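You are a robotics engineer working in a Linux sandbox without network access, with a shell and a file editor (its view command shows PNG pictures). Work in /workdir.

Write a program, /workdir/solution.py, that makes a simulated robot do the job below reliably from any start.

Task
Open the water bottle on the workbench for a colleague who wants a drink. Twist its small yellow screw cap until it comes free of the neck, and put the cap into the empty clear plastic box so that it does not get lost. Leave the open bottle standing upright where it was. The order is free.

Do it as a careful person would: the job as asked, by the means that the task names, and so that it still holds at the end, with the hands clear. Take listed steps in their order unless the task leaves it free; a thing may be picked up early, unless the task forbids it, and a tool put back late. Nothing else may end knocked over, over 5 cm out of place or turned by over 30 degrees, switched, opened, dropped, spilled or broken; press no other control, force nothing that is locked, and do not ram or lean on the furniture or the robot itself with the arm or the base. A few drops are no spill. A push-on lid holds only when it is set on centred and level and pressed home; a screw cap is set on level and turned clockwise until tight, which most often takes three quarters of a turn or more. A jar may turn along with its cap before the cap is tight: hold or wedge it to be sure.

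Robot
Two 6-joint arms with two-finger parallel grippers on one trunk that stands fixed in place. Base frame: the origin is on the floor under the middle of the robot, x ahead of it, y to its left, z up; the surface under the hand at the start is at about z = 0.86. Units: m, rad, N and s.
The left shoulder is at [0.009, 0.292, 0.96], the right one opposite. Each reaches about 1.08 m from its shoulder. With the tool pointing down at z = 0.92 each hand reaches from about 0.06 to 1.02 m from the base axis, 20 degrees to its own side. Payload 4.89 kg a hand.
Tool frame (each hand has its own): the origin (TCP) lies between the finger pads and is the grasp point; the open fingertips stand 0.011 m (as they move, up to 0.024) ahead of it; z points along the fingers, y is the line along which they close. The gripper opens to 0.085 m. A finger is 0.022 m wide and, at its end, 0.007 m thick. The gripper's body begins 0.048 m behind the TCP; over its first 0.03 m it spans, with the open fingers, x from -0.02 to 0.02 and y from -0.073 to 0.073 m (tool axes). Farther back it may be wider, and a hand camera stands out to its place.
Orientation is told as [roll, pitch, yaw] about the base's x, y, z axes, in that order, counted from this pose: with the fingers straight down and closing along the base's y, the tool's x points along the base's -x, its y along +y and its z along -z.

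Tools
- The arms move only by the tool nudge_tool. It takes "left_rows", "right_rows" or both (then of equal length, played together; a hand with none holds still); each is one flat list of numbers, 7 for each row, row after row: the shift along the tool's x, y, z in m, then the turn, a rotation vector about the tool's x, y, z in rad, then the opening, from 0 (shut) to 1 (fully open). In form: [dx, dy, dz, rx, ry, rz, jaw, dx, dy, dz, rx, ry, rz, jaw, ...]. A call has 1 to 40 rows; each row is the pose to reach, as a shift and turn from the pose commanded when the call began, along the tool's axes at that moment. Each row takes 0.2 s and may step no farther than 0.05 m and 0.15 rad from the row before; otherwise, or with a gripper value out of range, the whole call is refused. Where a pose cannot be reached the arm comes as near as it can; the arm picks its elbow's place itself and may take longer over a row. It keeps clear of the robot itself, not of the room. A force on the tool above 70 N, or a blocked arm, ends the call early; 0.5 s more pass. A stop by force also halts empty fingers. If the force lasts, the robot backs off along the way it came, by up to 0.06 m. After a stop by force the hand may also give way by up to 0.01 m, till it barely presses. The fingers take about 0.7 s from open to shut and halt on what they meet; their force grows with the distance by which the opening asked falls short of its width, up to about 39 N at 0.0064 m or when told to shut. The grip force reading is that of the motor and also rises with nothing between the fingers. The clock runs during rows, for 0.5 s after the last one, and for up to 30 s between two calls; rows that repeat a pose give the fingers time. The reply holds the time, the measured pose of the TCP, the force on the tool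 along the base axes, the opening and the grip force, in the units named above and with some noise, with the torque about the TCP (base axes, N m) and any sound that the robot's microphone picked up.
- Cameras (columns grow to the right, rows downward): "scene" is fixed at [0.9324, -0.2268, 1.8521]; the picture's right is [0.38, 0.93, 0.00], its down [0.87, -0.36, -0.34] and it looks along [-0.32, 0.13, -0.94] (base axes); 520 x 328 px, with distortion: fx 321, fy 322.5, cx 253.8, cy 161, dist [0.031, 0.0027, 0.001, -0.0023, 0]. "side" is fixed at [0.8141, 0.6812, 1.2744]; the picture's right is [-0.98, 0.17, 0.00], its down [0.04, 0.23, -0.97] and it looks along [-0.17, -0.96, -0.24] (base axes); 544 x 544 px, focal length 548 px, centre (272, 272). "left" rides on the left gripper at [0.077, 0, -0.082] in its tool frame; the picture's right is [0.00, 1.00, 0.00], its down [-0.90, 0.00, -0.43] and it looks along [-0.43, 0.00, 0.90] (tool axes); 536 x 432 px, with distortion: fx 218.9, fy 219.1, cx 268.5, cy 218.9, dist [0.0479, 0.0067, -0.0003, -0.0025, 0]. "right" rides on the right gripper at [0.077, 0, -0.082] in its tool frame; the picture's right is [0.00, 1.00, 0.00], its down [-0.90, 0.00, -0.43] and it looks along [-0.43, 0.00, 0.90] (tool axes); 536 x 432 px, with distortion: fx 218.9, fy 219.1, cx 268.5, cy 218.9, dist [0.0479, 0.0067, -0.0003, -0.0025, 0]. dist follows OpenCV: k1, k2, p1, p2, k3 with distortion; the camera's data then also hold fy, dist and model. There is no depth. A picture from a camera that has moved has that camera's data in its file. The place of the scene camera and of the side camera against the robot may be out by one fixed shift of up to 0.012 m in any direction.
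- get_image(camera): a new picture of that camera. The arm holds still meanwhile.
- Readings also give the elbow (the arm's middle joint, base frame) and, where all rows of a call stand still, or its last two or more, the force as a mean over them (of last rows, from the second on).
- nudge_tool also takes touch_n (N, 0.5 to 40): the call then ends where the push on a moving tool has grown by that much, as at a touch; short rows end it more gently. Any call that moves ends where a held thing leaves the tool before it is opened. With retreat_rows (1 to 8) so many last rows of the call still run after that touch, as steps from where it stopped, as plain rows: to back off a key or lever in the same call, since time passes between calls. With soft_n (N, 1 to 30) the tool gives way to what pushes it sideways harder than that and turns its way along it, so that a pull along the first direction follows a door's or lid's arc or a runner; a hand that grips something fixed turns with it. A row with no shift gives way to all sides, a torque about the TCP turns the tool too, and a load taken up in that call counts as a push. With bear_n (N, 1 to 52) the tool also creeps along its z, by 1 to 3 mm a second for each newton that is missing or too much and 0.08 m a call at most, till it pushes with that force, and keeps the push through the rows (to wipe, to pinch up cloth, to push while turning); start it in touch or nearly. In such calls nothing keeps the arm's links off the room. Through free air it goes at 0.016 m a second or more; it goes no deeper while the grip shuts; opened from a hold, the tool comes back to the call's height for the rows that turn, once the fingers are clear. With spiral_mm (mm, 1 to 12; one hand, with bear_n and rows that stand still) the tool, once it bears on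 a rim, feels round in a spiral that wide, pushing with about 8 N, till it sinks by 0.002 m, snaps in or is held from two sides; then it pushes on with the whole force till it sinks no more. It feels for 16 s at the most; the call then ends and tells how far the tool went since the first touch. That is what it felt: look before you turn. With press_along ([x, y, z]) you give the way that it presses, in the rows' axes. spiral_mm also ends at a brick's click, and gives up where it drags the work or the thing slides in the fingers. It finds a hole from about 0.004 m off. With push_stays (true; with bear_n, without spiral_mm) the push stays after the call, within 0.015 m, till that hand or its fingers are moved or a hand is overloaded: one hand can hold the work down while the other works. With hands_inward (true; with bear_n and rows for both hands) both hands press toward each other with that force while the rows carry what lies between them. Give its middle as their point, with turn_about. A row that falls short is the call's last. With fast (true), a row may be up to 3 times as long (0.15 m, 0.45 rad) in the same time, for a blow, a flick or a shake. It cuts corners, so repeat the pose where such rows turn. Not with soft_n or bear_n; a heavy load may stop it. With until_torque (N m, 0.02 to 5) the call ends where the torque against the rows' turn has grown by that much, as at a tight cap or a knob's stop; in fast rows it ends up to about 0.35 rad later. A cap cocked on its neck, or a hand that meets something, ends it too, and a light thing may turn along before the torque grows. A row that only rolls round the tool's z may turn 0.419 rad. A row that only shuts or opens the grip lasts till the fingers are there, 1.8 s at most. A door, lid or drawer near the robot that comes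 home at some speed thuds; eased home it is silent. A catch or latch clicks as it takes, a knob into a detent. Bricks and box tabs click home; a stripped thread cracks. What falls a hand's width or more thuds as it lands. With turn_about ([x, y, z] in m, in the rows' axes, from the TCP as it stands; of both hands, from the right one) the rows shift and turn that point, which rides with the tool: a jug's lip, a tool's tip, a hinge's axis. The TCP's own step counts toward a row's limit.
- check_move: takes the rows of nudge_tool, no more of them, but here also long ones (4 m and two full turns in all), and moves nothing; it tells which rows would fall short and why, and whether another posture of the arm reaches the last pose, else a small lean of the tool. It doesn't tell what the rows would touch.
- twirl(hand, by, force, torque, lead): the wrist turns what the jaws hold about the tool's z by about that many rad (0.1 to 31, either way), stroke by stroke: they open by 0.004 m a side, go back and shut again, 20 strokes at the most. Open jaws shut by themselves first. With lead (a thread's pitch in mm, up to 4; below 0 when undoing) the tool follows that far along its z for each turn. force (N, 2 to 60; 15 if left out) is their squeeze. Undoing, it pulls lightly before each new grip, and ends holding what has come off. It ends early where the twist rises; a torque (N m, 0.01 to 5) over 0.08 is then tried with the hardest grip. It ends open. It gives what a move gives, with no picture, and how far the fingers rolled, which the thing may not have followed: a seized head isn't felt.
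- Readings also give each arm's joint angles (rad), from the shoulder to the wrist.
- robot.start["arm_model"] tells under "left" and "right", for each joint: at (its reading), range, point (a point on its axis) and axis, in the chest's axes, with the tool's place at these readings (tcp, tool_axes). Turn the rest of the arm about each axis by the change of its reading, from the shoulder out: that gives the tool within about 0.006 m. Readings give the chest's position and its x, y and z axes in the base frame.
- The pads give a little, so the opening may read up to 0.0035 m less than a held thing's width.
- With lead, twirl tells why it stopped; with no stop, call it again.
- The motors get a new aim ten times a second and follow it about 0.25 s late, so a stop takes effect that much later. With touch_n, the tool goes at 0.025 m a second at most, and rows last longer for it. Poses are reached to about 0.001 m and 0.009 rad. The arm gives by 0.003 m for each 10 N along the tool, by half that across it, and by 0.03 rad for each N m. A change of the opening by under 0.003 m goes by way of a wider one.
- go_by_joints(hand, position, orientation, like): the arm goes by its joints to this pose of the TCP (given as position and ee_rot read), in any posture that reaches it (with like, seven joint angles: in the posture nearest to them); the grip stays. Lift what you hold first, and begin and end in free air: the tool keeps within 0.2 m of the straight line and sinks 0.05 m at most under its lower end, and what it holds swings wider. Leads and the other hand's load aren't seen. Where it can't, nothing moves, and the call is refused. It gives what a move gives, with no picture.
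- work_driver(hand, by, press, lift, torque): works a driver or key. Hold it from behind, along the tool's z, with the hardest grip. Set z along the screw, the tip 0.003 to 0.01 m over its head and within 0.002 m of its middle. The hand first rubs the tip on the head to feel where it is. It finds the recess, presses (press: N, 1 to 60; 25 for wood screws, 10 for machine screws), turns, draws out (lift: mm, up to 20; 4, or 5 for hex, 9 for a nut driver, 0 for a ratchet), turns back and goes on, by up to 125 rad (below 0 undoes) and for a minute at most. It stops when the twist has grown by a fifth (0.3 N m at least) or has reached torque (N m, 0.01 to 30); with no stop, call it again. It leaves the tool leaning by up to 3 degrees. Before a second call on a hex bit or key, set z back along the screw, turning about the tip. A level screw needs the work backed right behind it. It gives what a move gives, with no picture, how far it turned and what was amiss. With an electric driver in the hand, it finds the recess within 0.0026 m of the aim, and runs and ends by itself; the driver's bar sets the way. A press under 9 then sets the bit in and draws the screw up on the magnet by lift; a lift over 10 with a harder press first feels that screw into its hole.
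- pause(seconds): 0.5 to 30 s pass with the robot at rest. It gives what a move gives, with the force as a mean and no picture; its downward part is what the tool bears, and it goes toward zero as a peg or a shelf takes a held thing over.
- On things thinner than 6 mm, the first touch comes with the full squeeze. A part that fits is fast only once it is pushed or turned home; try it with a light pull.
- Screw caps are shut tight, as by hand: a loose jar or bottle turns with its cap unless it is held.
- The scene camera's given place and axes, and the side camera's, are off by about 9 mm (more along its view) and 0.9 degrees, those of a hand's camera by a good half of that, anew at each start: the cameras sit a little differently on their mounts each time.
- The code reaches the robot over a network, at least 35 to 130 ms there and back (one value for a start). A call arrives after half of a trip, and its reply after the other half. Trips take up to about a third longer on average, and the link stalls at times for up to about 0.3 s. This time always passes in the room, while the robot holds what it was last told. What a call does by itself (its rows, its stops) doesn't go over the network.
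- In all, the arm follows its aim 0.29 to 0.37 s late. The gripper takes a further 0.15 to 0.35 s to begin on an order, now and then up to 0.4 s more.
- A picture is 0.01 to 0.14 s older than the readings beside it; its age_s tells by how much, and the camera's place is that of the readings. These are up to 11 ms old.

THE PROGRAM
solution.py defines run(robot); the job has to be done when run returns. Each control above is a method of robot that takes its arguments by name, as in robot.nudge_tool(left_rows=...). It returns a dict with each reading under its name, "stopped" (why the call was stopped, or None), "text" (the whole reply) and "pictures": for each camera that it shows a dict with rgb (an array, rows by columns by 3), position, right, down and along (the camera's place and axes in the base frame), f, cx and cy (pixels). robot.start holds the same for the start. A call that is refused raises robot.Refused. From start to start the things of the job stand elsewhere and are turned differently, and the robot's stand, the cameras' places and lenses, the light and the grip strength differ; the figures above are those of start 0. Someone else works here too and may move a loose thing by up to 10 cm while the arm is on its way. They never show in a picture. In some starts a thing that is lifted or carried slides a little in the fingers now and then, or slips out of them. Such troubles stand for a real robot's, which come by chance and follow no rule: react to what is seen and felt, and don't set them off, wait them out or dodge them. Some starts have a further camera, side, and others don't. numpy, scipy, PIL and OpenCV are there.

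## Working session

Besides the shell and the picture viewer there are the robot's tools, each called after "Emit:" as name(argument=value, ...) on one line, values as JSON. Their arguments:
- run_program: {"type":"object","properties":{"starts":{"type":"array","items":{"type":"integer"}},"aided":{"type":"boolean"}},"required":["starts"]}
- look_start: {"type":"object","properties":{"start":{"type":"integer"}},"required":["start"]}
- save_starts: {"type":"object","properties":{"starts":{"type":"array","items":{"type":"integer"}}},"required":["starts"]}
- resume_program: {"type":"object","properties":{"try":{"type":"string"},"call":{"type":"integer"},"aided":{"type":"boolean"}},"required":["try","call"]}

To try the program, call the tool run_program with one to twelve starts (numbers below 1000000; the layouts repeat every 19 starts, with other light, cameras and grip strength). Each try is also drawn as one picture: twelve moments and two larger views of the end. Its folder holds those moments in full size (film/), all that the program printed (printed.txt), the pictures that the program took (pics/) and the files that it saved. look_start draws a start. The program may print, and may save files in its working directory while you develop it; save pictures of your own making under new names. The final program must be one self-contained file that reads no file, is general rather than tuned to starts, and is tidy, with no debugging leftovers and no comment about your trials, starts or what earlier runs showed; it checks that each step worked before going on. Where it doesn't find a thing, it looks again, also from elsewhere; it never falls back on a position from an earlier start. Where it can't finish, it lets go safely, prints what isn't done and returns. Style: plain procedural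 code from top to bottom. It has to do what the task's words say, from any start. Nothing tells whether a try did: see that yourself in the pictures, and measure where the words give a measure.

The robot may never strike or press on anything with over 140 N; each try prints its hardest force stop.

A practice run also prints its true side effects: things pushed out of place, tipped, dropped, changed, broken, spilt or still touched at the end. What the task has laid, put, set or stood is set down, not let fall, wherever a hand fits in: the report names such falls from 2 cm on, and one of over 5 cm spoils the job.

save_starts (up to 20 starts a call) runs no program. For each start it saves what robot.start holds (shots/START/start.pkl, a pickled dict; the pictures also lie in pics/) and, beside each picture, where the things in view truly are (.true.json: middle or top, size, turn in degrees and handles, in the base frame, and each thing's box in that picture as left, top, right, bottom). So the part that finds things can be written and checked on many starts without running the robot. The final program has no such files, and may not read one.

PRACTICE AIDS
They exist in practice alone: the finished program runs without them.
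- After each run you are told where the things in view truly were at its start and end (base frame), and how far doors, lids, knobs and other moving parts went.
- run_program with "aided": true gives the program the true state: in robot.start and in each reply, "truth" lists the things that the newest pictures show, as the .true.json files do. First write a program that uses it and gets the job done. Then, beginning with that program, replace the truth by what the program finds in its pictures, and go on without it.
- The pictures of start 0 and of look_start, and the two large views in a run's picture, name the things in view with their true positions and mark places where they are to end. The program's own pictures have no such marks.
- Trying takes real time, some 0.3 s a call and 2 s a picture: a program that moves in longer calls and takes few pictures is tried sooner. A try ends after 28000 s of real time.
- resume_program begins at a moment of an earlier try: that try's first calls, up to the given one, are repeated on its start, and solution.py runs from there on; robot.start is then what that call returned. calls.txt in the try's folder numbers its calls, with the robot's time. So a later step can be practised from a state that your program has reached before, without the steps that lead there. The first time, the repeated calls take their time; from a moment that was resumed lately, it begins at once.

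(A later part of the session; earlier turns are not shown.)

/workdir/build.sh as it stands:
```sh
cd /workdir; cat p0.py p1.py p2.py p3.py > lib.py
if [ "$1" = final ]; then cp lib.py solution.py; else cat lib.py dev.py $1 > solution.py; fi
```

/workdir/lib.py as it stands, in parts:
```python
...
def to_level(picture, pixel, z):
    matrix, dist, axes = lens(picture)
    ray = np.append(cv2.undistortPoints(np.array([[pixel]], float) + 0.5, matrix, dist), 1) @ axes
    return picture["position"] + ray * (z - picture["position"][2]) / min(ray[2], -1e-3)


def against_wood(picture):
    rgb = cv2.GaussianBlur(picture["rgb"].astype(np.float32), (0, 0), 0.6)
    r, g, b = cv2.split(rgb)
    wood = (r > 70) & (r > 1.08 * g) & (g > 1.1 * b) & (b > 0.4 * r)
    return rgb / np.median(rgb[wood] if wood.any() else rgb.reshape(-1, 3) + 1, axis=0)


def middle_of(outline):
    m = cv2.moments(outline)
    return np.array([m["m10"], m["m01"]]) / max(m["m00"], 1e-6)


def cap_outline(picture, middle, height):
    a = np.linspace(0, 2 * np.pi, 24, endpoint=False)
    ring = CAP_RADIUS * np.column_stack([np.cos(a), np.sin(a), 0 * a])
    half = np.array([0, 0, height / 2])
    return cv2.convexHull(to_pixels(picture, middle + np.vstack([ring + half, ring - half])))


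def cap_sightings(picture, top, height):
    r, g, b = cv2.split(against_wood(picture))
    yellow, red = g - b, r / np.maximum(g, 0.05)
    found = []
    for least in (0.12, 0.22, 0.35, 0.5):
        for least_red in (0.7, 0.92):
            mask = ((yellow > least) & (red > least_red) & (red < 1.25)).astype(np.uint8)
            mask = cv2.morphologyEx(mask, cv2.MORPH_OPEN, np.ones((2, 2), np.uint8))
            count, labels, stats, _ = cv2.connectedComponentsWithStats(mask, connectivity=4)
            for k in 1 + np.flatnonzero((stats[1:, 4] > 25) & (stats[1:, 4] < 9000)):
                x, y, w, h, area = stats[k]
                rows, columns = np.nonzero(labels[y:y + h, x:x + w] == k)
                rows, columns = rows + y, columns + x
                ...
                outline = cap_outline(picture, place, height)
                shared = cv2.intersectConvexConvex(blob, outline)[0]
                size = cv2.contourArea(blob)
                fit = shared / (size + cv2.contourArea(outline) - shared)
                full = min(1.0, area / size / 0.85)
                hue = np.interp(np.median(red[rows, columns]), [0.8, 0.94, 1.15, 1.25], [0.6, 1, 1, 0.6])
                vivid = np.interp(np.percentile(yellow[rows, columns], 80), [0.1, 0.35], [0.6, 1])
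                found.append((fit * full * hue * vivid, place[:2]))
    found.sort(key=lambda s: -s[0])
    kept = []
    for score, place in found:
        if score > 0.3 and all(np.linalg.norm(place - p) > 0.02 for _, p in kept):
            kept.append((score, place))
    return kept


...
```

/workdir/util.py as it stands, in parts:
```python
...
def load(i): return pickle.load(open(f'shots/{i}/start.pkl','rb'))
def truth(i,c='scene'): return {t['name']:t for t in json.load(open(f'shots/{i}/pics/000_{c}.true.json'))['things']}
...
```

```bash
cd /workdir && cat p3.py; ls runs runs/006_start0 runs/006_start0/pics; cat runs/006_start0/log.txt | head -60
```

```text
# ---------------------------------------------------------------- moving

def measured(job, hand):
    now = job["now"]
    return np.array(now[hand + "_position"]), Rotation.from_euler("xyz", now[hand + "_ee_rot"]).as_matrix() @ DOWN


def pose_of(job, hand):
    position, axes = measured(job, hand)
    flat = np.hypot(axes[0, 2], axes[1, 2])
    pose = np.array([*position, *(axes[:2, 2] / max(flat, 1e-9) * np.arctan2(flat, -axes[2, 2])), 0])
    rest = axes_of(pose).T @ axes
    pose[5] = np.arctan2(rest[0, 1], rest[0, 0])
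    return within_roll(job["arms"][hand], pose)


def move(job, hand, goals, step=0.035, **guards):
    """Move straight from goal to goal. Returns why the move ended early, or None."""
    poses = [pose_of(job, hand)] + [within_roll(job["arms"][hand], goal) for goal in goals]
    way = np.vstack([steps_along(poses, step), poses[-1]])
    for part in np.array_split(way, int(np.ceil(len(way) / 40))):
        position, axes = measured(job, hand)
        rows = np.column_stack([(part[:, :3] - position) @ axes, Rotation.from_matrix(axes.T @ axes_of(part)).as_rotvec(),
                                np.full(len(part), job["jaws"][hand] / FULL_OPEN)])
        job["now"] = job["robot"].nudge_tool(**{hand + "_rows": rows.ravel().tolist()}, **guards)
        if job["now"]["stopped"]:
            return job["now"]["stopped"]
    return None


def go(job, hand, goals, step=0.035):
    """Move through free air and check the arrival. Returns False if the hand lost what it carried."""
    carrying = holds_cap(job, hand)
    for remaining in (goals, goals[-1:]):
        stopped = move(job, hand, remaining, step)
        if carrying and not holds_cap(job, hand):
            return False
        off = np.linalg.norm(measured(job, hand)[0] - goals[-1][:3])
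        if off < 0.002 or off > 0.02:
            break
    if off > 0.008:
        raise Trouble(f"the {hand} hand did not get where it should ({stopped})")
    return True


def travel(job, hand, goal):
    """Go to the goal by a planned route; the other hand is parked first if it is in the way."""
    for may_park in (True, False):
        other_arm = arm_shape(job["arms"][other(hand)], pose_of(job, other(hand)))[0][0]
        start, goal = pose_of(job, hand), within_roll(job["arms"][hand], goal)
        if np.allclose(start, goal, atol=0.008):
            return True
        route = plan_route(job, hand, start, goal, other_arm)
        if route:
            return go(job, hand, route)
        if may_park and job["holder"] is None and not np.allclose(goal[:3], PARK[hand][:3]):
            travel(job, other(hand), PARK[other(hand)])
    raise Trouble(f"there is no free way for the {hand} hand")


def set_jaw(job, hand, width):
    job["jaws"][hand] = width
    job["now"] = job["robot"].nudge_tool(**{hand + "_rows": [0, 0, 0, 0, 0, 0, width / FULL_OPEN]})
    return job["now"][hand + "_opening"]


def holds_cap(job, hand):
    return job["jaws"][hand] == 0 and 0.008 < job["now"][hand + "_opening"] < 0.04


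# ---------------------------------------------------------------- looking

def look(job, camera):
    picture = job["robot"].get_image(camera=camera)["pictures"][camera]
    if camera in HANDS:
        return {**picture, "position": picture["position"] + measured(job, camera)[1] @ job["camera shift"][camera]}
    return picture


def views(job):
    """Pictures of the bench: first as things stand, then with the arms aside, then from over the bench."""
    for camera in ("scene", *HANDS):
        yield look(job, camera)
    for hand in HANDS:
        travel(job, hand, PARK[hand])
    yield look(job, "scene")
    for hand, side in zip(HANDS, (1, -1)):
        for x, z, lean, yaw in ((0.5, 1.3, 0, 0), (0.72, 1.25, 0.3, 0), (0.72, 1.25, 0.3, 1.6), (0.72, 1.25, 0.3, -1.6)):
            travel(job, hand, np.array([x, 0.1 * side, z, lean, 0, yaw * side]))
            yield look(job, hand)
        travel(job, hand, PARK[hand])


def find_bottle(job):
    for picture in views(job):
        for score, place in cap_sightings(picture, CAP_TOP, CAP_HEIGHT + COLLAR_HEIGHT):
            if score > 0.7:
                job["bottle"] = place
                return
    raise Trouble("the bottle was not found")


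def find_box(job):
    for picture in views(job):
        score, box = box_sighting(picture, WORK_MIDDLE, WORK_RADIUS, True)
        if score > 0.6:
            job["box"] = box
            return
    raise Trouble("the empty box was not found")


def box_moved(job, picture, least):
    """Take over the box's place if the picture shows it farther off than least. None: it does not show the box."""
    score, box = box_sighting(picture, job["box"][:2], 0.15, False)
    if score < 0.55:
        return None
    moved = np.linalg.norm(box[:2] - job["box"][:2]) > least or abs(np.sin(box[2] - job["box"][2])) > 0.1
    if moved:
        job["box"] = box
    return bool(moved)


def see_cap_on_bottle(job, hand):
    picture = look(job, hand)
    for score, place in cap_sightings(picture, CAP_TOP, CAP_HEIGHT + COLLAR_HEIGHT):
        if score > 0.6 and np.linalg.norm(place - job["bottle"]) < 0.15:
            return place
    return None


def gauge_cap(job, hand, hover):
    """Look at the cap with the wrist rolled four ways. The camera's mounting error turns with the wrist and the cap
    does not, which gives both. Returns whether the looks agree."""
    rows, places = [], []
    for roll in (2.3, 0.8, -0.8, -2.3):
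        go(job, hand, [np.array([*job["bottle"], *hover[2:5], hover[5] + roll])])
        place = see_cap_on_bottle(job, hand)
        if place is not None:
            rows.append(np.hstack([np.eye(2), -measured(job, hand)[1][:2, :2]]))
            places.append(place)
    for left_out in range(-1, len(rows)):
        used = [k for k in range(len(rows)) if k != left_out]
        if len(used) >= 3:
            matrix, seen = np.vstack([rows[k] for k in used]), np.hstack([places[k] for k in used])
            fit = np.linalg.lstsq(matrix, seen, rcond=None)[0]
            if abs(matrix @ fit - seen).max() < 0.0015 and np.linalg.norm(fit[2:]) < 0.02:
                job["bottle"] = fit[:2]
                job["camera shift"][hand] += [*fit[2:], 0]
                return True
    return False


def bottle_stays(job, twister):
    place = see_cap_on_bottle(job, twister)
    return place is not None and np.linalg.norm(place - job["bottle"]) < 0.004


def loose_cap_in(job, picture, least):
    """Places at which the picture shows the cap lying on the bench or in the box. The bottle's collar does not count."""
    collar = to_level(picture, to_pixels(picture, np.array([*job["bottle"], CAP_TOP - 0.016])), TABLE)[:2]
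    return [place for score, place in cap_sightings(picture, TABLE + CAP_HEIGHT, CAP_HEIGHT)
            if score > least and (picture["position"][2] < CAP_TOP or np.linalg.norm(place - collar) > 0.03)]


def bare_spots(job):
    """Places on bare wood, clear of bottle and box, the nearest to the way between the two first."""
    picture = look(job, "scene")
    r, g, b = cv2.split(against_wood(picture))
    bare = ((abs(r / (g + 0.01) - 1) < 0.12) & (abs(b / (g + 0.01) - 1.05) < 0.25) & (abs(g - 1) < 0.4)).astype(np.float32)
    steps = np.arange(-0.07, 0.071, 0.01)
    patch = np.array([[x, y, TABLE] for x in steps for y in steps])[None]
    spots = []
    for x in np.arange(0.4, 0.85, 0.03):
        for y in np.arange(-0.3, 0.31, 0.03):
            pixels = to_pixels(picture, patch + [x, y, 0])
            spot = np.array([x, y])
            if (cv2.remap(bare, pixels[..., 0], pixels[..., 1], cv2.INTER_NEAREST).mean() > 0.95
                    and np.linalg.norm(spot - job["bottle"]) > 0.13 and out_of_box(spot, job["box"]) > 0.09):
                spots.append(spot)
    return sorted(spots, key=lambda spot: np.linalg.norm(spot - job["bottle"]) + np.linalg.norm(spot - job["box"][:2]))


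# ---------------------------------------------------------------- the steps of the job

def take_hold(job, holder, bearing):
    """Close the holding hand round the bottle, checking from above on the way that the bottle is still there."""
    twister = other(holder)
    way = hold_way(job["bottle"], bearing)
    travel(job, holder, way[0])
    if box_moved(job, look(job, "scene"), 0.04) or not bottle_stays(job, twister):
        return False
    job["holder"] = holder
    go(job, holder, way[1:2], 0.02)
    if bottle_stays(job, twister):
        go(job, holder, way[2:], 0.01)
        if bottle_stays(job, twister):
            set_jaw(job, holder, 2 * BOTTLE_RADIUS + 0.006)
            if abs(set_jaw(job, holder, 0) - 2 * BOTTLE_RADIUS) < 0.009:
                return True
    leave_bottle(job)
    return False


def leave_bottle(job):
    """Open the holding hand gently and draw it back the way it came."""
    holder = job["holder"]
    if job["jaws"][holder] == 0:
        set_jaw(job, holder, 2 * BOTTLE_RADIUS + 0.003)
        set_jaw(job, holder, FULL_OPEN)
    pose = pose_of(job, holder)
    along = axes_of(pose)[:, 2]
    hold = pose[:3] + along * (HOLD_HEIGHT - pose[2]) / along[2]
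    way = hold_way(hold[:2], pose[5])
    go(job, holder, way[1:2], 0.015)
    picture = look(job, holder)
    go(job, holder, way[:1], 0.025)
    job["holder"] = None
    return picture


def hold_bottle(job):
    """Bring one hand over the cap and the other round the bottle. Returns the upper hand and its pose."""
    for _ in range(8):
        twister, hover, bearing = choose_hands(job)
        travel(job, other(twister), PARK[other(twister)])
        travel(job, twister, hover)
        place = see_cap_on_bottle(job, twister)
        if place is None:
            find_bottle(job)
            continue
        moved = np.linalg.norm(place - job["bottle"]) > 0.012
        job["bottle"] = place
        if not moved and gauge_cap(job, twister, hover) and take_hold(job, other(twister), bearing):
            return twister, hover
    raise Trouble("the bottle could not be taken hold of")


def unscrew(job, hand, hover):
    """Feel for the cap's top, take it by its rim and turn it off. Ends with the cap lifted clear of the neck."""
    for attempt in range(5):
        if attempt or not bottle_stays(job, hand):
            gauge_cap(job, hand, hover)
        over = np.array([*job["bottle"], *hover[2:]])
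        go(job, hand, [over])
        set_jaw(job, hand, 0)
        touched = move(job, hand, [over + (CAP_TOP + SHUT_TIPS - 0.01 - over[2]) * UP], 0.003, touch_n=3)
        top = measured(job, hand)[0][2] - SHUT_TIPS
        go(job, hand, [over + (top + SHUT_TIPS + 0.006 - over[2]) * UP])
        set_jaw(job, hand, 0.048)
        if touched and abs(top - CAP_TOP) < 0.012:
            blocked = move(job, hand, [over + (top + GRIP_OVER_CAP - over[2]) * UP], 0.005, touch_n=6)
            if not blocked and abs(set_jaw(job, hand, 0) - 2 * CAP_RADIUS) < 0.006:
                job["now"] = job["robot"].twirl(hand=hand, by=-13.0, force=40, torque=2.0, lead=-3.0)
                set_jaw(job, hand, 0)
                pose = pose_of(job, hand)
                caught = move(job, hand, [pose + (over[2] - pose[2]) * UP], 0.005, touch_n=8)
                if not caught or job["now"][hand + "_opening"] < 0.008:
                    return
        set_jaw(job, hand, 0.06)
        pose = pose_of(job, hand)
        go(job, hand, [pose + (over[2] - pose[2]) * UP])
    raise Trouble("the cap does not come off")


def set_down(job, hand, pose):
    """From above the pose, lower the cap until it rests, and let go only then. Returns whether it was set down."""
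    move(job, hand, [above_of(pose, -0.008)], 0.005, touch_n=4)
    rests = measured(job, hand)[0][2] - pose[2] < 0.012 and holds_cap(job, hand)
    if rests:
        set_jaw(job, hand, 0.044)
    go(job, hand, [above_of(pose, 0.1)], 0.015)
    return rests


def pick_up(job, place):
    """Pick up the cap that lies about here, with the hand that can best bring it to the box.
    Returns that hand, whether it got the cap or not, or None if no hand can get there."""
    options = []
    for hand in HANDS:
        pick, put = plan_low(job, hand, [place], 0.058, True), plan_low(job, hand, spots_in(job["box"]), 0.044)
        if pick:
            options.append((pick[0] + (put[0] if put else -0.1), hand, pick[1]))
    if not options:
        return None
    _, hand, pose = max(options, key=lambda option: option[0])
    travel(job, other(hand), PARK[other(hand)])
    set_jaw(job, hand, 0.058)
    for _ in range(4):
        travel(job, hand, above_of(pose, 0.1))
        picture = look(job, hand)
        box_moved(job, picture, 0.004)
        seen = [p for p in loose_cap_in(job, picture, 0.55) if np.linalg.norm(p - place) < 0.13]
        pick = plan_low(job, hand, seen[:1], 0.058, True) if seen else None
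        if pick is None:
            break
        settled = np.linalg.norm(seen[0] - place) < 0.006
        place, pose = seen[0], pose + [*(seen[0] - place), 0, 0, 0, 0] if settled else pick[1]
        if settled:
            go(job, hand, [above_of(pose, 0.1)])
            move(job, hand, [above_of(pose, -0.014)], 0.005, touch_n=4)
            height = measured(job, hand)[0][2] - pose[2]
            if height < 0.001:
                go(job, hand, [above_of(pose, height + 0.0055)])
                set_jaw(job, hand, 0)
            go(job, hand, [above_of(pose, 0.1)], 0.015)
            break
    return hand


def lay_aside(job, hand):
    """Set the cap down on a bare spot of the bench that both hands reach. Returns the spot, or None."""
    for spot in bare_spots(job)[:60]:
        plans = [plan_low(job, h, [spot], 0.058, True) for h in (hand, other(hand))]
        if all(plan and plan[0] > 0.02 for plan in plans):
            pose = plans[0][1]
            return spot if travel(job, hand, above_of(pose, 0.1)) and set_down(job, hand, pose) else None
    return None


def put_in_box(job, hand):
    """Carry the cap over the box, look where the box is now, and set the cap on its floor."""
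    for _ in range(5):
        put = plan_low(job, hand, spots_in(job["box"]), 0.044)
        if put is None or not travel(job, hand, above_of(put[1], 0.1)):
            return False
        moved = box_moved(job, look(job, hand), 0.004)
        if moved is None:
            find_box(job)
        elif not moved:
            return set_down(job, hand, put[1])
    return False


def find_loose_cap(job, hand, refuted):
    for camera in (hand, None):
        for picture in [look(job, camera)] if camera else views(job):
            for place in loose_cap_in(job, picture, 0.62):
                if all(np.linalg.norm(place - wrong) > 0.02 for wrong in refuted):
                    box_moved(job, picture, 0.004 if camera else 0.04)
                    return place
    raise Trouble("the cap slipped away and was not found again")


def stow_cap(job, hand):
    """Get the cap into the box: hand it over by the bench if the other hand has more room, fetch it if it slips."""
    set_in, refuted = False, []
    for _ in range(14):
        if holds_cap(job, hand):
            box_moved(job, look(job, "scene"), 0.04)
            own, others = (plan_low(job, h, spots_in(job["box"]), 0.044) for h in (hand, other(hand)))
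            cramped = others and (not own or own[0] < min(0.01, others[0] - 0.004))
            if not (cramped and lay_aside(job, hand) is not None) and holds_cap(job, hand):
                set_in = put_in_box(job, hand)
            continue
        place = find_loose_cap(job, hand, refuted)
        inside = out_of_box(place, job["box"]) < -0.01
        if inside and set_in:
            return
        picker = pick_up(job, place)
        if picker is None and inside:
            return
        hand, set_in = picker or hand, False
        if not holds_cap(job, hand):
            refuted = [*refuted, place] if picker is None else refuted
    raise Trouble("the cap could not be put into the box")


def let_go(job):
    """Leave everything at rest and the hands clear."""
    for hand in HANDS:
        if hand != job["holder"] and not holds_cap(job, hand):
            set_jaw(job, hand, 0.058)
    if job["holder"]:
        leave_bottle(job)
    for hand in HANDS:
        if holds_cap(job, hand):
            travel(job, other(hand), PARK[other(hand)])
            lay_aside(job, hand)
    for hand in HANDS:
        travel(job, hand, PARK[hand])


def run(robot):
    job = {"robot": robot, "now": robot.start, "arms": {hand: arm_sizes(robot.start, hand) for hand in HANDS},
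           "jaws": {hand: FULL_OPEN for hand in HANDS}, "camera shift": {hand: np.zeros(3) for hand in HANDS},
           "bottle": None, "box": None, "holder": None}
    left_to_do = "the bottle is not open and the cap is not in the box"
    try:
        find_bottle(job)
        find_box(job)
        twister, hover = hold_bottle(job)
        unscrew(job, twister, hover)
        left_to_do = "the cap is off but not in the box"
        leave_bottle(job)
        travel(job, other(twister), PARK[other(twister)])
        stow_cap(job, twister)
        print("Done: the bottle stands open and its cap lies in the box.")
    except (Trouble, robot.Refused) as trouble:
        print(f"Not done: {left_to_do}: {trouble}")
    try:
        let_go(job)
    except (Trouble, robot.Refused) as trouble:
        print(f"The hands could not be moved aside: {trouble}")
runs:
002_start6
003_start6
006_start0
006_start3
006_start6

runs/006_start0:
calls.txt
film
film.png
log.txt
pics
printed.txt
solution.py

runs/006_start0/pics:
000_left.json
000_left.png
000_right.json
000_right.png
000_scene.json
000_scene.png
000_side.json
000_side.png
001_scene.json
001_scene.png
002_scene.json
002_scene.png
006_right.json
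006_right.png
007_scene.json
007_scene.png
008_left.json
008_left.png
009_right.json
009_right.png
011_scene.json
011_scene.png
014_right.json
014_right.png
015_scene.json
015_scene.png
016_left.json
016_left.png
017_right.json
017_right.png
021_scene.json
021_scene.png
025_right.json
025_right.png
026_scene.json
026_scene.png
027_left.json
027_left.png
028_right.json
028_right.png
032_scene.json
032_scene.png
036_right.json
036_right.png
037_scene.json
037_scene.png
038_left.json
038_left.png
039_right.json
039_right.png
043_scene.json
043_scene.png
047_right.json
047_right.png
048_scene.json
048_scene.png
049_left.json
049_left.png
050_right.json
050_right.png
052_scene.json
052_scene.png
056_right.json
056_right.png
057_scene.json
057_scene.png
058_left.json
058_left.png
059_right.json
059_right.png
061_scene.json
061_scene.png
065_right.json
065_right.png
066_scene.json
066_scene.png
067_left.json
067_left.png
068_right.json
068_right.png
072_scene.json
072_scene.png
075_right.json
075_right.png
076_scene.json
076_scene.png
077_left.json
077_left.png
078_right.json
078_right.png
080_scene.json
080_scene.png
> find_bottle []
t=0.0 look [scene]  -> pic 
t=0.0 cap_sightings   -> [[0.9265, [ 0.8289 -0.1795]], [0.4673, [ 0.4709 -0.2636]], [0.3989, [ 0.5569 -0.2592]], [0.3805, [0.5442 0.3077]]] 
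t=0.0 find_bottle   -> None 
> find_box []
t=0.0 look [scene]  -> pic 
t=0.0 box_sighting   -> [1.0000, [ 0.8972 -0.0167  2.5918]] 
t=0.0 find_box   -> None 
t=0.0 choose_hands   -> [right, [ 0.8289 -0.1795  1.136   0.      0.      0.1359], -0.4878] 
t=4.9 move [left]  -> None  pos [0.3809, 0.5002, 1.271] F [0.4, 1.0, 0.0] open 0.0853
t=8.4 move [right]  -> None  pos [0.8293, -0.1795, 1.1361] F [0.2, -0.2, 0.2] open 0.085
t=8.4 look [right]  -> pic 
t=8.4 cap_sightings   -> [[0.4699, [ 0.8346 -0.1843]], [0.4218, [ 0.9115 -0.23  ]], [0.4201, [ 0.846  -0.2287]], [0.4144, [ 0.788  -0.2267]]] 
> find_bottle []
t=8.4 look [scene]  -> pic 
t=8.4 cap_sightings   -> [[0.4709, [ 0.4707 -0.264 ]], [0.4235, [ 0.6709 -0.2674]], [0.3722, [0.5017 0.4822]], [0.3676, [ 0.7496 -0.2635]]] 
t=8.4 look [left]  -> pic 
t=8.4 cap_sightings   -> [[0.3292, [0.7056 0.0444]]] 
t=8.4 look [right]  -> pic 
t=8.4 cap_sightings   -> [[0.4669, [ 0.8342 -0.1842]], [0.4180, [ 0.9113 -0.23  ]], [0.4164, [ 0.8459 -0.2286]], [0.4097, [ 0.7881 -0.2266]]] 
t=13.6 move [right]  -> None  pos [0.3805, -0.4996, 1.2692] F [0.5, -0.3, -0.1] open 0.085
t=13.6 look [scene]  -> pic 
t=13.6 cap_sightings   -> [[0.9297, [ 0.8288 -0.1796]], [0.4794, [ 0.4708 -0.2637]], [0.4053, [ 0.5571 -0.2595]], [0.3880, [ 0.6595 -0.2618]]] 
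t=13.6 find_bottle   -> None 
t=13.6 choose_hands   -> [right, [ 0.8288 -0.1796  1.136   0.      0.      0.1358], -0.4879] 
t=19.3 move [right]  -> None  pos [0.8295, -0.1812, 1.1363] F [0.3, 0.2, -0.3] open 0.085
t=19.3 look [right]  -> pic 
t=19.3 cap_sightings   -> [[0.4621, [ 0.834  -0.1844]], [0.4189, [ 0.8456 -0.2298]], [0.4164, [ 0.9109 -0.231 ]], [0.4121, [ 0.7878 -0.2279]]] 
> find_bottle []
t=19.3 look [scene]  -> pic 
t=19.3 cap_sightings   -> [[0.4783, [ 0.4716 -0.2637]], [0.4258, [ 0.6704 -0.2673]], [0.3697, [ 0.7497 -0.2636]], [0.3348, [0.5017 0.4839]]] 
t=19.3 look [left]  -> pic 
t=19.3 cap_sightings   -> [[0.3328, [0.7056 0.0443]]] 
t=19.3 look [right]  -> pic 
t=19.3 cap_sightings   -> [[0.4672, [ 0.8339 -0.1845]], [0.4192, [ 0.8456 -0.2298]], [0.4166, [ 0.9108 -0.231 ]], [0.4135, [ 0.7878 -0.2279]]] 
t=24.5 move [right]  -> None  pos [0.3795, -0.5, 1.2677] F [-0.3, 0.9, -0.2] open 0.085
t=25.8 move [right]  -> None  pos [0.3801, -0.5002, 1.2704] F [-0.9, 0.3, 0.7] open 0.085
t=25.8 look [scene]  -> pic 
t=25.8 cap_sightings   -> [[0.9265, [ 0.8289 -0.1795]], [0.4811, [ 0.4708 -0.2638]], [0.4105, [ 0.557  -0.2593]], [0.3860, [ 0.6595 -0.2617]]] 
t=25.8 find_bottle   -> None 
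t=25.8 choose_hands   -> [right, [ 0.8289 -0.1795  1.136   0.      0.      0.1359], -0.4878] 
t=31.3 move [right]  -> None  pos [0.829, -0.1803, 1.1397] F [-0.6, 0.0, 0.4] open 0.085
t=32.5 move [right]  -> None  pos [0.8297, -0.1797, 1.1358] F [0.5, -0.8, 0.4] open 0.085
t=32.5 look [right]  -> pic 
t=32.5 cap_sightings   -> [[0.4607, [ 0.8333 -0.1841]], [0.4176, [ 0.911  -0.2304]], [0.4113, [ 0.8456 -0.2288]], [0.4098, [ 0.7881 -0.227 ]]] 
> find_bottle []
t=32.5 look [scene]  -> pic 
t=32.5 cap_sightings   -> [[0.4690, [ 0.4719 -0.2638]], [0.4244, [ 0.6709 -0.2673]], [0.3686, [ 0.7496 -0.2635]], [0.3348, [ 0.8533 -0.2676]]] 
t=32.5 look [left]  -> pic 
t=32.5 cap_sightings   -> [[0.3361, [0.7057 0.0443]]] 
t=32.5 look [right]  -> pic 
t=32.5 cap_sightings   -> [[0.4612, [ 0.8334 -0.1841]], [0.4188, [ 0.9111 -0.2304]], [0.4133, [ 0.8456 -0.2289]], [0.4112, [ 0.7882 -0.2271]]] 
t=37.7 move [right]  -> None  pos [0.378, -0.4993, 1.2696] F [0.8, -0.2, 0.2] open 0.085
t=38.9 move [right]  -> None  pos [0.3808, -0.5005, 1.2703] F [1.1, -0.2, 0.4] open 0.085
t=38.9 look [scene]  -> pic 
t=38.9 cap_sightings   -> [[0.9265, [ 0.8289 -0.1795]], [0.4774, [ 0.4708 -0.2637]], [0.4071, [ 0.5569 -0.2593]], [0.3857, [ 0.6595 -0.2617]]] 
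t=38.9 find_bottle   -> None 
t=38.9 choose_hands   -> [right, [ 0.8289 -0.1795  1.136   0.      0.      0.1359], -0.4878] 
t=44.4 move [right]  -> None  pos [0.8271, -0.1756, 1.1368] F [-0.7, -0.6, 0.7] open 0.085
t=45.6 move [right]  -> None  pos [0.8292, -0.1787, 1.1361] F [0.4, 0.8, -0.3] open 0.085
```

View /workdir/runs/006_start0/pics/006_right.png

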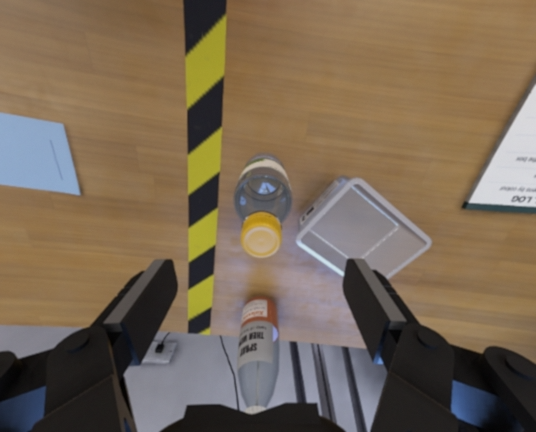

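```bash
cd /workdir && cat runs/006_start6/log.txt; cat util.py mont.py; ls runs/006_start6/pics runs/006_start3/pics
```

```text
> find_bottle []
t=0.0 look [scene]  -> pic 
t=0.0 cap_sightings   -> [[0.8979, [ 0.5215 -0.0521]], [0.4800, [ 0.4671 -0.2034]], [0.4290, [0.5276 0.4457]], [0.4198, [0.5327 0.3647]]] 
t=0.0 find_bottle   -> None 
> find_box []
t=0.0 look [scene]  -> pic 
t=0.0 box_sighting   -> [0.9105, [ 0.7287 -0.1351  1.3701]] 
t=0.0 find_box   -> None 
t=0.0 choose_hands   -> [right, [ 0.5215 -0.0521  1.136   0.      0.      0.4441], -0.5349] 
t=4.1 move [left]  -> None  pos [0.3799, 0.4987, 1.2693] F [-0.3, 0.3, 0.5] open 0.0848
t=6.6 move [right]  -> None  pos [0.5205, -0.0503, 1.1355] F [-0.5, -0.2, -0.5] open 0.0851
t=7.7 move [right]  -> None  pos [0.5228, -0.0528, 1.1365] F [0.3, -0.1, -0.6] open 0.0851
t=7.7 look [right]  -> pic 
t=7.7 cap_sightings   -> [[0.9174, [ 0.5173 -0.059 ]], [0.3561, [ 0.4637 -0.1364]], [0.3219, [ 0.6763 -0.1425]], [0.3201, [ 0.5172 -0.1383]]] 
t=12.8 move [right]  -> None  pos [0.517, -0.06, 1.1357] F [0.1, 0.9, -0.1] open 0.0851
t=12.8 look [right]  -> pic 
t=12.8 cap_sightings   -> [[0.9462, [ 0.5093 -0.0678]], [0.3233, [ 0.5385 -0.1433]], [0.3046, [ 0.5903 -0.1436]]] 
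t=16.5 move [right]  -> None  pos [0.517, -0.0596, 1.1362] F [0.1, 0.8, -0.1] open 0.0851
t=16.5 look [right]  -> pic 
t=16.5 cap_sightings   -> [[0.9482, [ 0.5126 -0.059 ]], [0.3823, [ 0.4775 -0.0016]], [0.3687, [ 0.485  -0.1631]], [0.3652, [0.4814 0.0508]]] 
t=20.4 move [right]  -> None  pos [0.5178, -0.0584, 1.1362] F [0.0, 0.0, 0.0] open 0.0851
t=20.4 look [right]  -> pic 
t=20.4 cap_sightings   -> [[0.9255, [ 0.5208 -0.0629]], [0.3549, [ 0.4602 -0.1085]], [0.3273, [ 0.514  -0.1102]], [0.3242, [ 0.6716 -0.1141]]] 
t=24.1 move [right]  -> None  pos [0.5173, -0.0588, 1.1359] F [-0.6, 0.2, -0.3] open 0.0851
t=24.1 look [right]  -> pic 
t=24.1 cap_sightings   -> [[0.9121, [ 0.5181 -0.0709]], [0.3367, [ 0.5648 -0.0868]]] 
t=24.1 gauge_cap   -> True  bottle [ 0.5151 -0.0653] shift [ 0.0046 -0.0044  0.    ]
> take_hold [left, -0.5349]
t=29.4 move [left]  -> None  pos [0.399, 0.0057, 1.164] F [-0.6, 0.0, 0.4] open 0.0848
t=29.4 look [scene]  -> pic 
t=29.4 box_sighting   -> [1.0000, [ 0.7307 -0.1356  1.3439]] 
t=29.4 box_moved   -> False 
t=29.4 look [right]  -> pic 
t=29.4 cap_sightings   -> [[0.9108, [ 0.5152 -0.0652]], [0.3273, [ 0.5619 -0.0812]]] 
t=32.4 move [left]  -> None  pos [0.446, -0.0232, 1.0069] F [0.1, -0.5, 0.1] open 0.0848
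t=32.4 look [right]  -> pic 
t=32.4 cap_sightings   -> [[0.9124, [ 0.5153 -0.0651]], [0.3254, [ 0.5619 -0.0811]]] 
t=35.3 move [left]  -> None  pos [0.5115, -0.0629, 0.9725] F [0.1, 0.8, -0.3] open 0.0848
t=35.3 look [right]  -> pic 
t=35.3 cap_sightings   -> [[0.9071, [ 0.5152 -0.0652]], [0.3255, [ 0.562  -0.0811]]] 
t=36.8 set_jaw [left, 0.0700]  -> 0.0704  pos [0.5114, -0.0629, 0.9726] F [0.6, 0.4, 0.0] open 0.0704
t=38.7 set_jaw [left, 0]  -> 0.0580  pos [0.5113, -0.063, 0.973] F [0.1, 1.0, 0.6] open 0.058
t=38.7 take_hold   -> True 
> unscrew [right, [ 0.5215 -0.0521  1.136   0.      0.      0.4441]]
t=38.7 look [right]  -> pic 
t=38.7 cap_sightings   -> [[0.8963, [ 0.515  -0.0664]], [0.3282, [ 0.5619 -0.0811]]] 
t=43.8 move [right]  -> None  pos [0.5143, -0.0657, 1.1349] F [-0.6, -0.5, 0.4] open 0.0851
t=45.7 set_jaw [right, 0]  -> 0.0000  pos [0.5143, -0.0657, 1.1349] F [0.0, -0.3, 0.5] open 0.0
t=49.0 move [right] {'touch_n': 3} -> stopped in row 14 (right hand): the force on the tool changed by as much as was asked; the commanded pose now   pos [0.5156, -0.0654, 1.1005] F [0.4, 0.4, 0.7] open 0.0
t=50.2 move [right]  -> None  pos [0.5153, -0.0646, 1.106] F [0.2, -0.1, -0.2] open 0.0
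t=51.9 set_jaw [right, 0.0480]  -> 0.0486  pos [0.5154, -0.0646, 1.1062] F [0.4, 0.3, 0.0] open 0.0486
t=53.6 move [right] {'touch_n': 6} -> None  pos [0.5148, -0.066, 1.0879] F [0.1, -0.3, -0.5] open 0.0486
t=55.1 set_jaw [right, 0]  -> 0.0313  pos [0.5149, -0.0663, 1.0881] F [0.0, -1.8, 0.4] open 0.0313
   ! twirl ['fingers rolled: -5.76', 'strokes: 3', 'stopped: it has come off its thread and is still held'] [[-0.6, -0.2, -0.5], 0.058, [-1.1, 0.3, 0.3], 0.0313]
t=79.5 set_jaw [right, 0]  -> 0.0313  pos [0.516, -0.0658, 1.0958] F [0.0, -0.6, 0.3] open 0.0313
t=82.2 move [right] {'touch_n': 8} -> None  pos [0.5161, -0.0661, 1.1367] F [0.1, -1.3, -0.4] open 0.0313
t=82.2 unscrew   -> None 
> leave_bottle []
t=83.9 set_jaw [left, 0.0670]  -> 0.0669  pos [0.5113, -0.0629, 0.973] F [0.3, -0.2, 0.0] open 0.0669
t=85.2 set_jaw [left, 0.0850]  -> 0.0848  pos [0.5114, -0.063, 0.9731] F [-0.2, -0.1, 0.2] open 0.0848
t=87.3 move [left]  -> None  pos [0.4469, -0.0243, 1.0085] F [0.2, 0.2, 0.0] open 0.0848
t=87.3 look [left]  -> pic 
t=89.7 move [left]  -> None  pos [0.3999, 0.0027, 1.1618] F [-0.4, -0.2, -0.1] open 0.0848
t=89.7 leave_bottle   -> pic 
t=94.9 move [left]  -> None  pos [0.3809, 0.4995, 1.2675] F [-1.2, 0.0, 0.3] open 0.0848
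t=96.0 move [left]  -> None  pos [0.3802, 0.4993, 1.2708] F [-0.9, 0.5, -0.5] open 0.0848
t=96.0 look [scene]  -> pic 
t=96.0 box_sighting   -> [1.0000, [ 0.7307 -0.1356  1.3439]] 
t=96.0 box_moved   -> False 
> put_in_box [right]
t=101.1 move [right]  -> None  pos [0.7299, -0.1341, 0.9856] F [0.8, -0.2, 0.0] open 0.0313
t=101.1 look [right]  -> pic 
t=101.1 box_sighting   -> [0.7960, [ 0.7285 -0.1477  1.3701]] 
t=101.1 box_moved   -> True 
t=102.4 move [right]  -> None  pos [0.728, -0.1464, 0.9866] F [0.3, 0.2, -0.2] open 0.0313
t=102.4 look [right]  -> pic 
t=102.4 box_sighting   -> [0.8576, [ 0.7285 -0.1477  1.3701]] 
t=102.4 box_moved   -> False 
t=107.6 move [right] {'touch_n': 4} -> stopped in row 22 (right hand): the force on the tool changed by as much as was asked; the commanded pose now   pos [0.7288, -0.1485, 0.8888] F [-0.1, 0.8, 1.2] open 0.0313
t=108.9 set_jaw [right, 0.0440]  -> 0.0438  pos [0.7287, -0.1486, 0.8888] F [-1.5, 0.4, -0.1] open 0.0438
t=111.2 move [right]  -> None  pos [0.7284, -0.1474, 0.9868] F [0.0, 0.7, 0.2] open 0.0438
t=111.2 set_down   -> True 
t=111.2 put_in_box   -> True 
> find_loose_cap [right, []]
t=111.2 look [right]  -> pic 
t=111.2 cap_sightings   -> [[0.9135, [ 0.7298 -0.1464]], [0.3839, [ 0.8467 -0.2333]], [0.3746, [ 1.0786 -0.2117]]] 
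t=111.2 box_sighting   -> [0.8205, [ 0.7281 -0.1497  1.3439]] 
t=111.2 box_moved   -> False 
t=111.2 find_loose_cap   -> [ 0.7298 -0.1464] 
> let_go []
t=112.9 set_jaw [left, 0.0580]  -> 0.0580  pos [0.3801, 0.4995, 1.2708] F [0.2, 0.1, -0.1] open 0.058
t=114.2 set_jaw [right, 0.0580]  -> 0.0579  pos [0.7284, -0.1475, 0.9867] F [0.3, 0.0, -0.2] open 0.0579
t=118.5 move [right]  -> None  pos [0.3783, -0.5011, 1.2673] F [-0.2, -0.1, 0.5] open 0.0579
t=119.7 move [right]  -> None  pos [0.3812, -0.4996, 1.2715] F [0.2, 0.8, -0.5] open 0.0579
t=119.7 let_go   -> None 
import pickle,json,numpy as np,cv2
def load(i): return pickle.load(open(f'shots/{i}/start.pkl','rb'))
def truth(i,c='scene'): return {t['name']:t for t in json.load(open(f'shots/{i}/pics/000_{c}.true.json'))['things']}
def project(p,P):
    P=np.asarray(P,float)-p['position']
    R=np.array([p['right'],p['down'],p['along']])
    c=P@R.T
    x=c[...,0]/c[...,2];y=c[...,1]/c[...,2]
    k1,k2,p1,p2,k3=p.get('dist',np.zeros(5))
    r=x*x+y*y;g=1+r*(k1+r*(k2+r*k3))
    return np.stack([(x*g+2*p1*x*y+p2*(r+2*x*x))*p['f']+p['cx'],(y*g+p1*(r+2*y*y)+2*p2*x*y)*p.get('fy',p['f'])+p['cy']],-1)
def rect(p,z,x0,x1,y0,y1,st):
    X,Y=np.meshgrid(np.arange(x1,x0,-st),np.arange(y1,y0,-st),indexing='ij')
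    uv=project(p,np.stack([X,Y,X*0+z],-1)).astype(np.float32)
    return cv2.remap(p['rgb'][:,:,::-1].copy(),uv[...,0],uv[...,1],cv2.INTER_LINEAR)
import sys,cv2,numpy as np
cols=int(sys.argv[1]);w=int(sys.argv[2]);ims=[]
for f in sys.argv[3:]:
    im=cv2.imread(f);s=w/im.shape[1];im=cv2.resize(im,None,fx=s,fy=s,interpolation=cv2.INTER_AREA if s<1 else cv2.INTER_CUBIC)
    cv2.putText(im,f.split('/')[1][-12:]+' '+f.split('/')[-1][:-4],(3,14),0,0.45,(0,255,0),1);ims.append(im)
h=max(i.shape[0] for i in ims)
ims=[cv2.copyMakeBorder(i,0,h-i.shape[0],0,w-i.shape[1],0) for i in ims]
while len(ims)%cols: ims.append(ims[0]*0)
cv2.imwrite('m1.png',np.vstack([np.hstack(ims[i:i+cols]) for i in range(0,len(ims),cols)]))
runs/006_start3/pics:
000_left.json
000_left.png
000_right.json
000_right.png
000_scene.json
000_scene.png
000_side.json
000_side.png
001_scene.json
001_scene.png
002_scene.json
002_scene.png
006_left.json
006_left.png
009_left.json
009_left.png
011_left.json
011_left.png
014_left.json
014_left.png
016_left.json
016_left.png
019_scene.json
019_scene.png
020_left.json
020_left.png
022_left.json
022_left.png
025_left.json
025_left.png
028_left.json
028_left.png
047_right.json
047_right.png
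053_scene.json
053_scene.png
056_left.json
056_left.png
058_left.json
058_left.png
063_left.json
063_left.png

runs/006_start6/pics:
000_left.json
000_left.png
000_right.json
000_right.png
000_scene.json
000_scene.png
000_side.json
000_side.png
001_scene.json
001_scene.png
002_scene.json
002_scene.png
007_right.json
007_right.png
010_right.json
010_right.png
012_right.json
012_right.png
015_right.json
015_right.png
017_right.json
017_right.png
020_scene.json
020_scene.png
021_right.json
021_right.png
023_right.json
023_right.png
026_right.json
026_right.png
029_right.json
029_right.png
048_left.json
048_left.png
054_scene.json
054_scene.png
056_right.json
056_right.png
059_right.json
059_right.png
064_right.json
064_right.png
```

```bash
cd /workdir && cat >> util.py <<'E'
def pic(path):
    j=json.load(open(path[:-4]+'.json')); 
    p={k:(np.array(v) if isinstance(v,list) else v) for k,v in j.items()}
    p['rgb']=cv2.imread(path)[:,:,::-1].copy(); return p
E
cat runs/006_start0/pics/006_right.json; python3 -c "
from util import *
import lib
p=pic('runs/006_start0/pics/006_right.png')
t=lib.against_wood(p)
for y in range(205,275,3): print(y,p['rgb'][y,262],t[y,262].round(2), round(float(t[y,262,1]-t[y,262,2]),2), round(float(t[y,262,0]/t[y,262,1]),2))
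im=p['rgb'][190:290,210:310,::-1]
y=np.clip((t[...,1]-t[...,2])[190:290,210:310]*200+128,0,255).astype(np.uint8)
cv2.imwrite('m1.png',np.hstack([cv2.resize(im,None,fx=5,fy=5,interpolation=0),cv2.resize(cv2.cvtColor(y,cv2.COLOR_GRAY2BGR),None,fx=5,fy=5,interpolation=0)]))
"
```

```text
{"position": [0.7535, -0.1895, 1.2182], "right": [-0.1295, 0.9915, -0.0007], "down": [0.8965, 0.1174, 0.4272], "along": [0.4237, 0.0548, -0.9041], "f": 218.9, "cx": 268.5, "cy": 218.9, "fy": 219.1, "dist": [0.0479, 0.0067, -0.0003, -0.0025, 0], "model": "radial", "age_s": 0.032}205 [88 89 94] [0.62 0.78 1.2 ] -0.41 0.79
208 [93 93 97] [0.65 0.81 1.21] -0.4 0.8
211 [112  92  58] [0.81 0.84 0.78] 0.06 0.96
214 [178 140  46] [1.24 1.23 0.6 ] 0.63 1.01
217 [176 136  29] [1.23 1.19 0.37] 0.82 1.03
220 [172 132  21] [1.21 1.17 0.28] 0.89 1.04
223 [195 155  42] [1.36 1.35 0.54] 0.82 1.0
226 [189 160  97] [1.33 1.41 1.24] 0.17 0.94
229 [190 170 148] [1.33 1.48 1.84] -0.36 0.9
232 [187 158 105] [1.3  1.39 1.34] 0.04 0.94
235 [187 159 109] [1.31 1.4  1.38] 0.01 0.94
238 [190 164 126] [1.32 1.43 1.58] -0.15 0.92
241 [191 164 126] [1.33 1.43 1.58] -0.15 0.93
244 [189 162 118] [1.32 1.42 1.5 ] -0.08 0.93
247 [190 166 136] [1.33 1.45 1.71] -0.26 0.91
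250 [193 169 142] [1.35 1.48 1.78] -0.3 0.91
253 [189 160 100] [1.32 1.4  1.28] 0.12 0.94
256 [191 165 127] [1.31 1.42 1.55] -0.13 0.92
259 [145 121  99] [1.03 1.08 1.27] -0.2 0.95
262 [143 118  98] [1.   1.04 1.24] -0.21 0.97
265 [150 124  99] [1.05 1.08 1.25] -0.16 0.97
268 [153 126  96] [1.07 1.11 1.22] -0.11 0.97
271 [154 126  92] [1.08 1.11 1.17] -0.06 0.98
274 [157 128  92] [1.09 1.11 1.15] -0.04 0.98
```

View /workdir/m1.png

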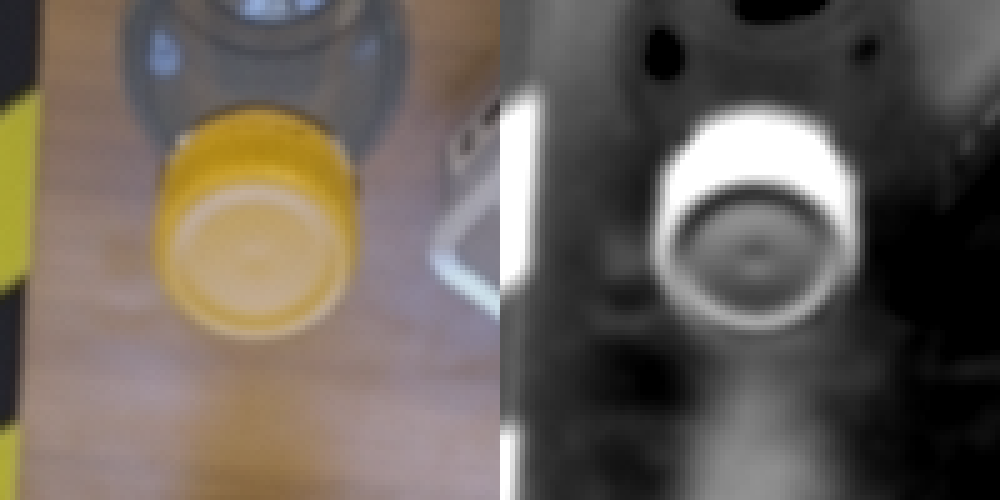

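```bash
cd /workdir && cat tcap.py; python3 - <<'E'
s=open('p1.py').read()
old=s[s.index("    found = []\n    for least in (0.12"):s.index("    found.sort")]
new='''    masks = [(yellow > least) & (red > least_red) & (red < 1.25) for least in (0.12, 0.22, 0.35, 0.5) for least_red in (0.7, 0.92)]
    masks += [masks[3] | ((r > bright) & (red > 0.88) & (red < 1.1) & (yellow > -0.5)) for bright in (1.12, 1.25)]
    found = []
    for mask in masks:
        mask = cv2.morphologyEx(mask.astype(np.uint8), cv2.MORPH_OPEN, np.ones((2, 2), np.uint8))
        count, labels, stats, _ = cv2.connectedComponentsWithStats(mask, connectivity=4)
        for k in 1 + np.flatnonzero((stats[1:, 4] > 25) & (stats[1:, 4] < 9000)):
            x, y, w, h, area = stats[k]
            rows, columns = np.nonzero(labels[y:y + h, x:x + w] == k)
            rows, columns = rows + y, columns + x
            vivid = np.interp(np.percentile(yellow[rows, columns], 80), [0, 0.1, 0.35], [0, 0.6, 1])
            if vivid < 0.5:
                continue
            pixels = np.column_stack([columns, rows])
            blob = cv2.convexHull(np.vstack([pixels + d for d in ((.4, 0), (-.4, 0), (0, .4), (0, -.4))]).astype(np.float32))
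            seen = middle_of(blob)
            place = to_level(picture, seen, top - height / 2)
            if np.hypot(place[0], place[1]) > 1.3:
                continue
            offset = middle_of(cap_outline(picture, place, height)) - seen
            place = to_level(picture, seen - offset, top - height / 2)
            outline = cap_outline(picture, place, height)
            shared = cv2.intersectConvexConvex(blob, outline)[0]
            size = cv2.contourArea(blob)
            fit = shared / (size + cv2.contourArea(outline) - shared)
            full = min(1.0, area / size / 0.85)
            hue = np.interp(np.median(red[rows, columns]), [0.8, 0.94, 1.15, 1.25], [0.6, 1, 1, 0.6])
            found.append((fit * full * hue * vivid, place[:2]))
'''
open('p1.py','w').write(s.replace(old,new))
E
sh build.sh; cat > tcap2.py <<'E'
from util import *
import lib,sys,glob
np.set_printoptions(precision=4,suppress=True)
T=[];F=[]
for i in range(59):
    s=load(i); t=truth(i,'scene')
    names=[n for n in t if 'lid' in n or 'cap' in n]
    lid=t[names[0]]; c=np.array(lid.get('middle',lid.get('top')))[:2]
    for cam in ('scene','left','right'):
        p=s['pictures'][cam]
        r=lib.cap_sightings(p,lib.CAP_TOP,lib.CAP_HEIGHT+lib.COLLAR_HEIGHT)
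        tr=[x[0] for x in r if np.linalg.norm(x[1]-c)<0.04]; fa=[x for x in r if np.linalg.norm(x[1]-c)>=0.04]
        if cam=='scene' or tr: T.append((round(float(max(tr+[0])),2),i,cam))
        if fa: F.append((round(float(fa[0][0]),2),i,cam,fa[0][1]))
print(sorted(T)[:25]); print(sorted(F,key=lambda x:-x[0])[:8])
for f in sorted(glob.glob('runs/006_start0/pics/*right.png'))[:4]:
    print(f,lib.cap_sightings(pic(f),lib.CAP_TOP,lib.CAP_HEIGHT+lib.COLLAR_HEIGHT)[:2])
E
python3 tcap2.py
```

```text
from util import *
from vis import *
import time
np.set_printoptions(precision=2,suppress=True,linewidth=200)
st={c:[] for c in ['scene','left','right']}
t0=time.time()
for i in range(59):
    s=load(i);t=truth(i);tr=np.array(t['lid']['centre'][:2])
    for c in st:
        S=cap_sightings(s['pictures'][c],1.076,0.019)
        good=max([a for a,p in S if np.linalg.norm(p-tr)<0.04],default=0);bad=max([a for a,p in S if np.linalg.norm(p-tr)>=0.04],default=0)
        err=min([np.linalg.norm(p-tr) for a,p in S],default=1)
        st[c].append((good,bad,err))
print(time.time()-t0)
for c in st:
    a=np.array(st[c]);print(c,'good',np.percentile(a[:,0],[0,5,25,50,95]),'bad',np.percentile(a[:,1],[50,75,95,100]),'err mm',1000*np.percentile(a[a[:,0]>0,2],[50,95,100]))
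a=np.array([st[c] for c in st])
for i in range(59):
    if a[0,i,0]<0.7 or a[:,i,1].max()>0.65: print(i,a[:,i,0],a[:,i,1])Traceback (most recent call last):
  File "/workdir/tcap2.py", line 8, in <module>
    lid=t[names[0]]; c=np.array(lid.get('middle',lid.get('top')))[:2]
                       ~~~~~~~~~~~~~~~~~~~~~~~~~~~~~~~~~~~~~~~~~~^^^^
IndexError: too many indices for array: array is 0-dimensional, but 1 were indexed
```

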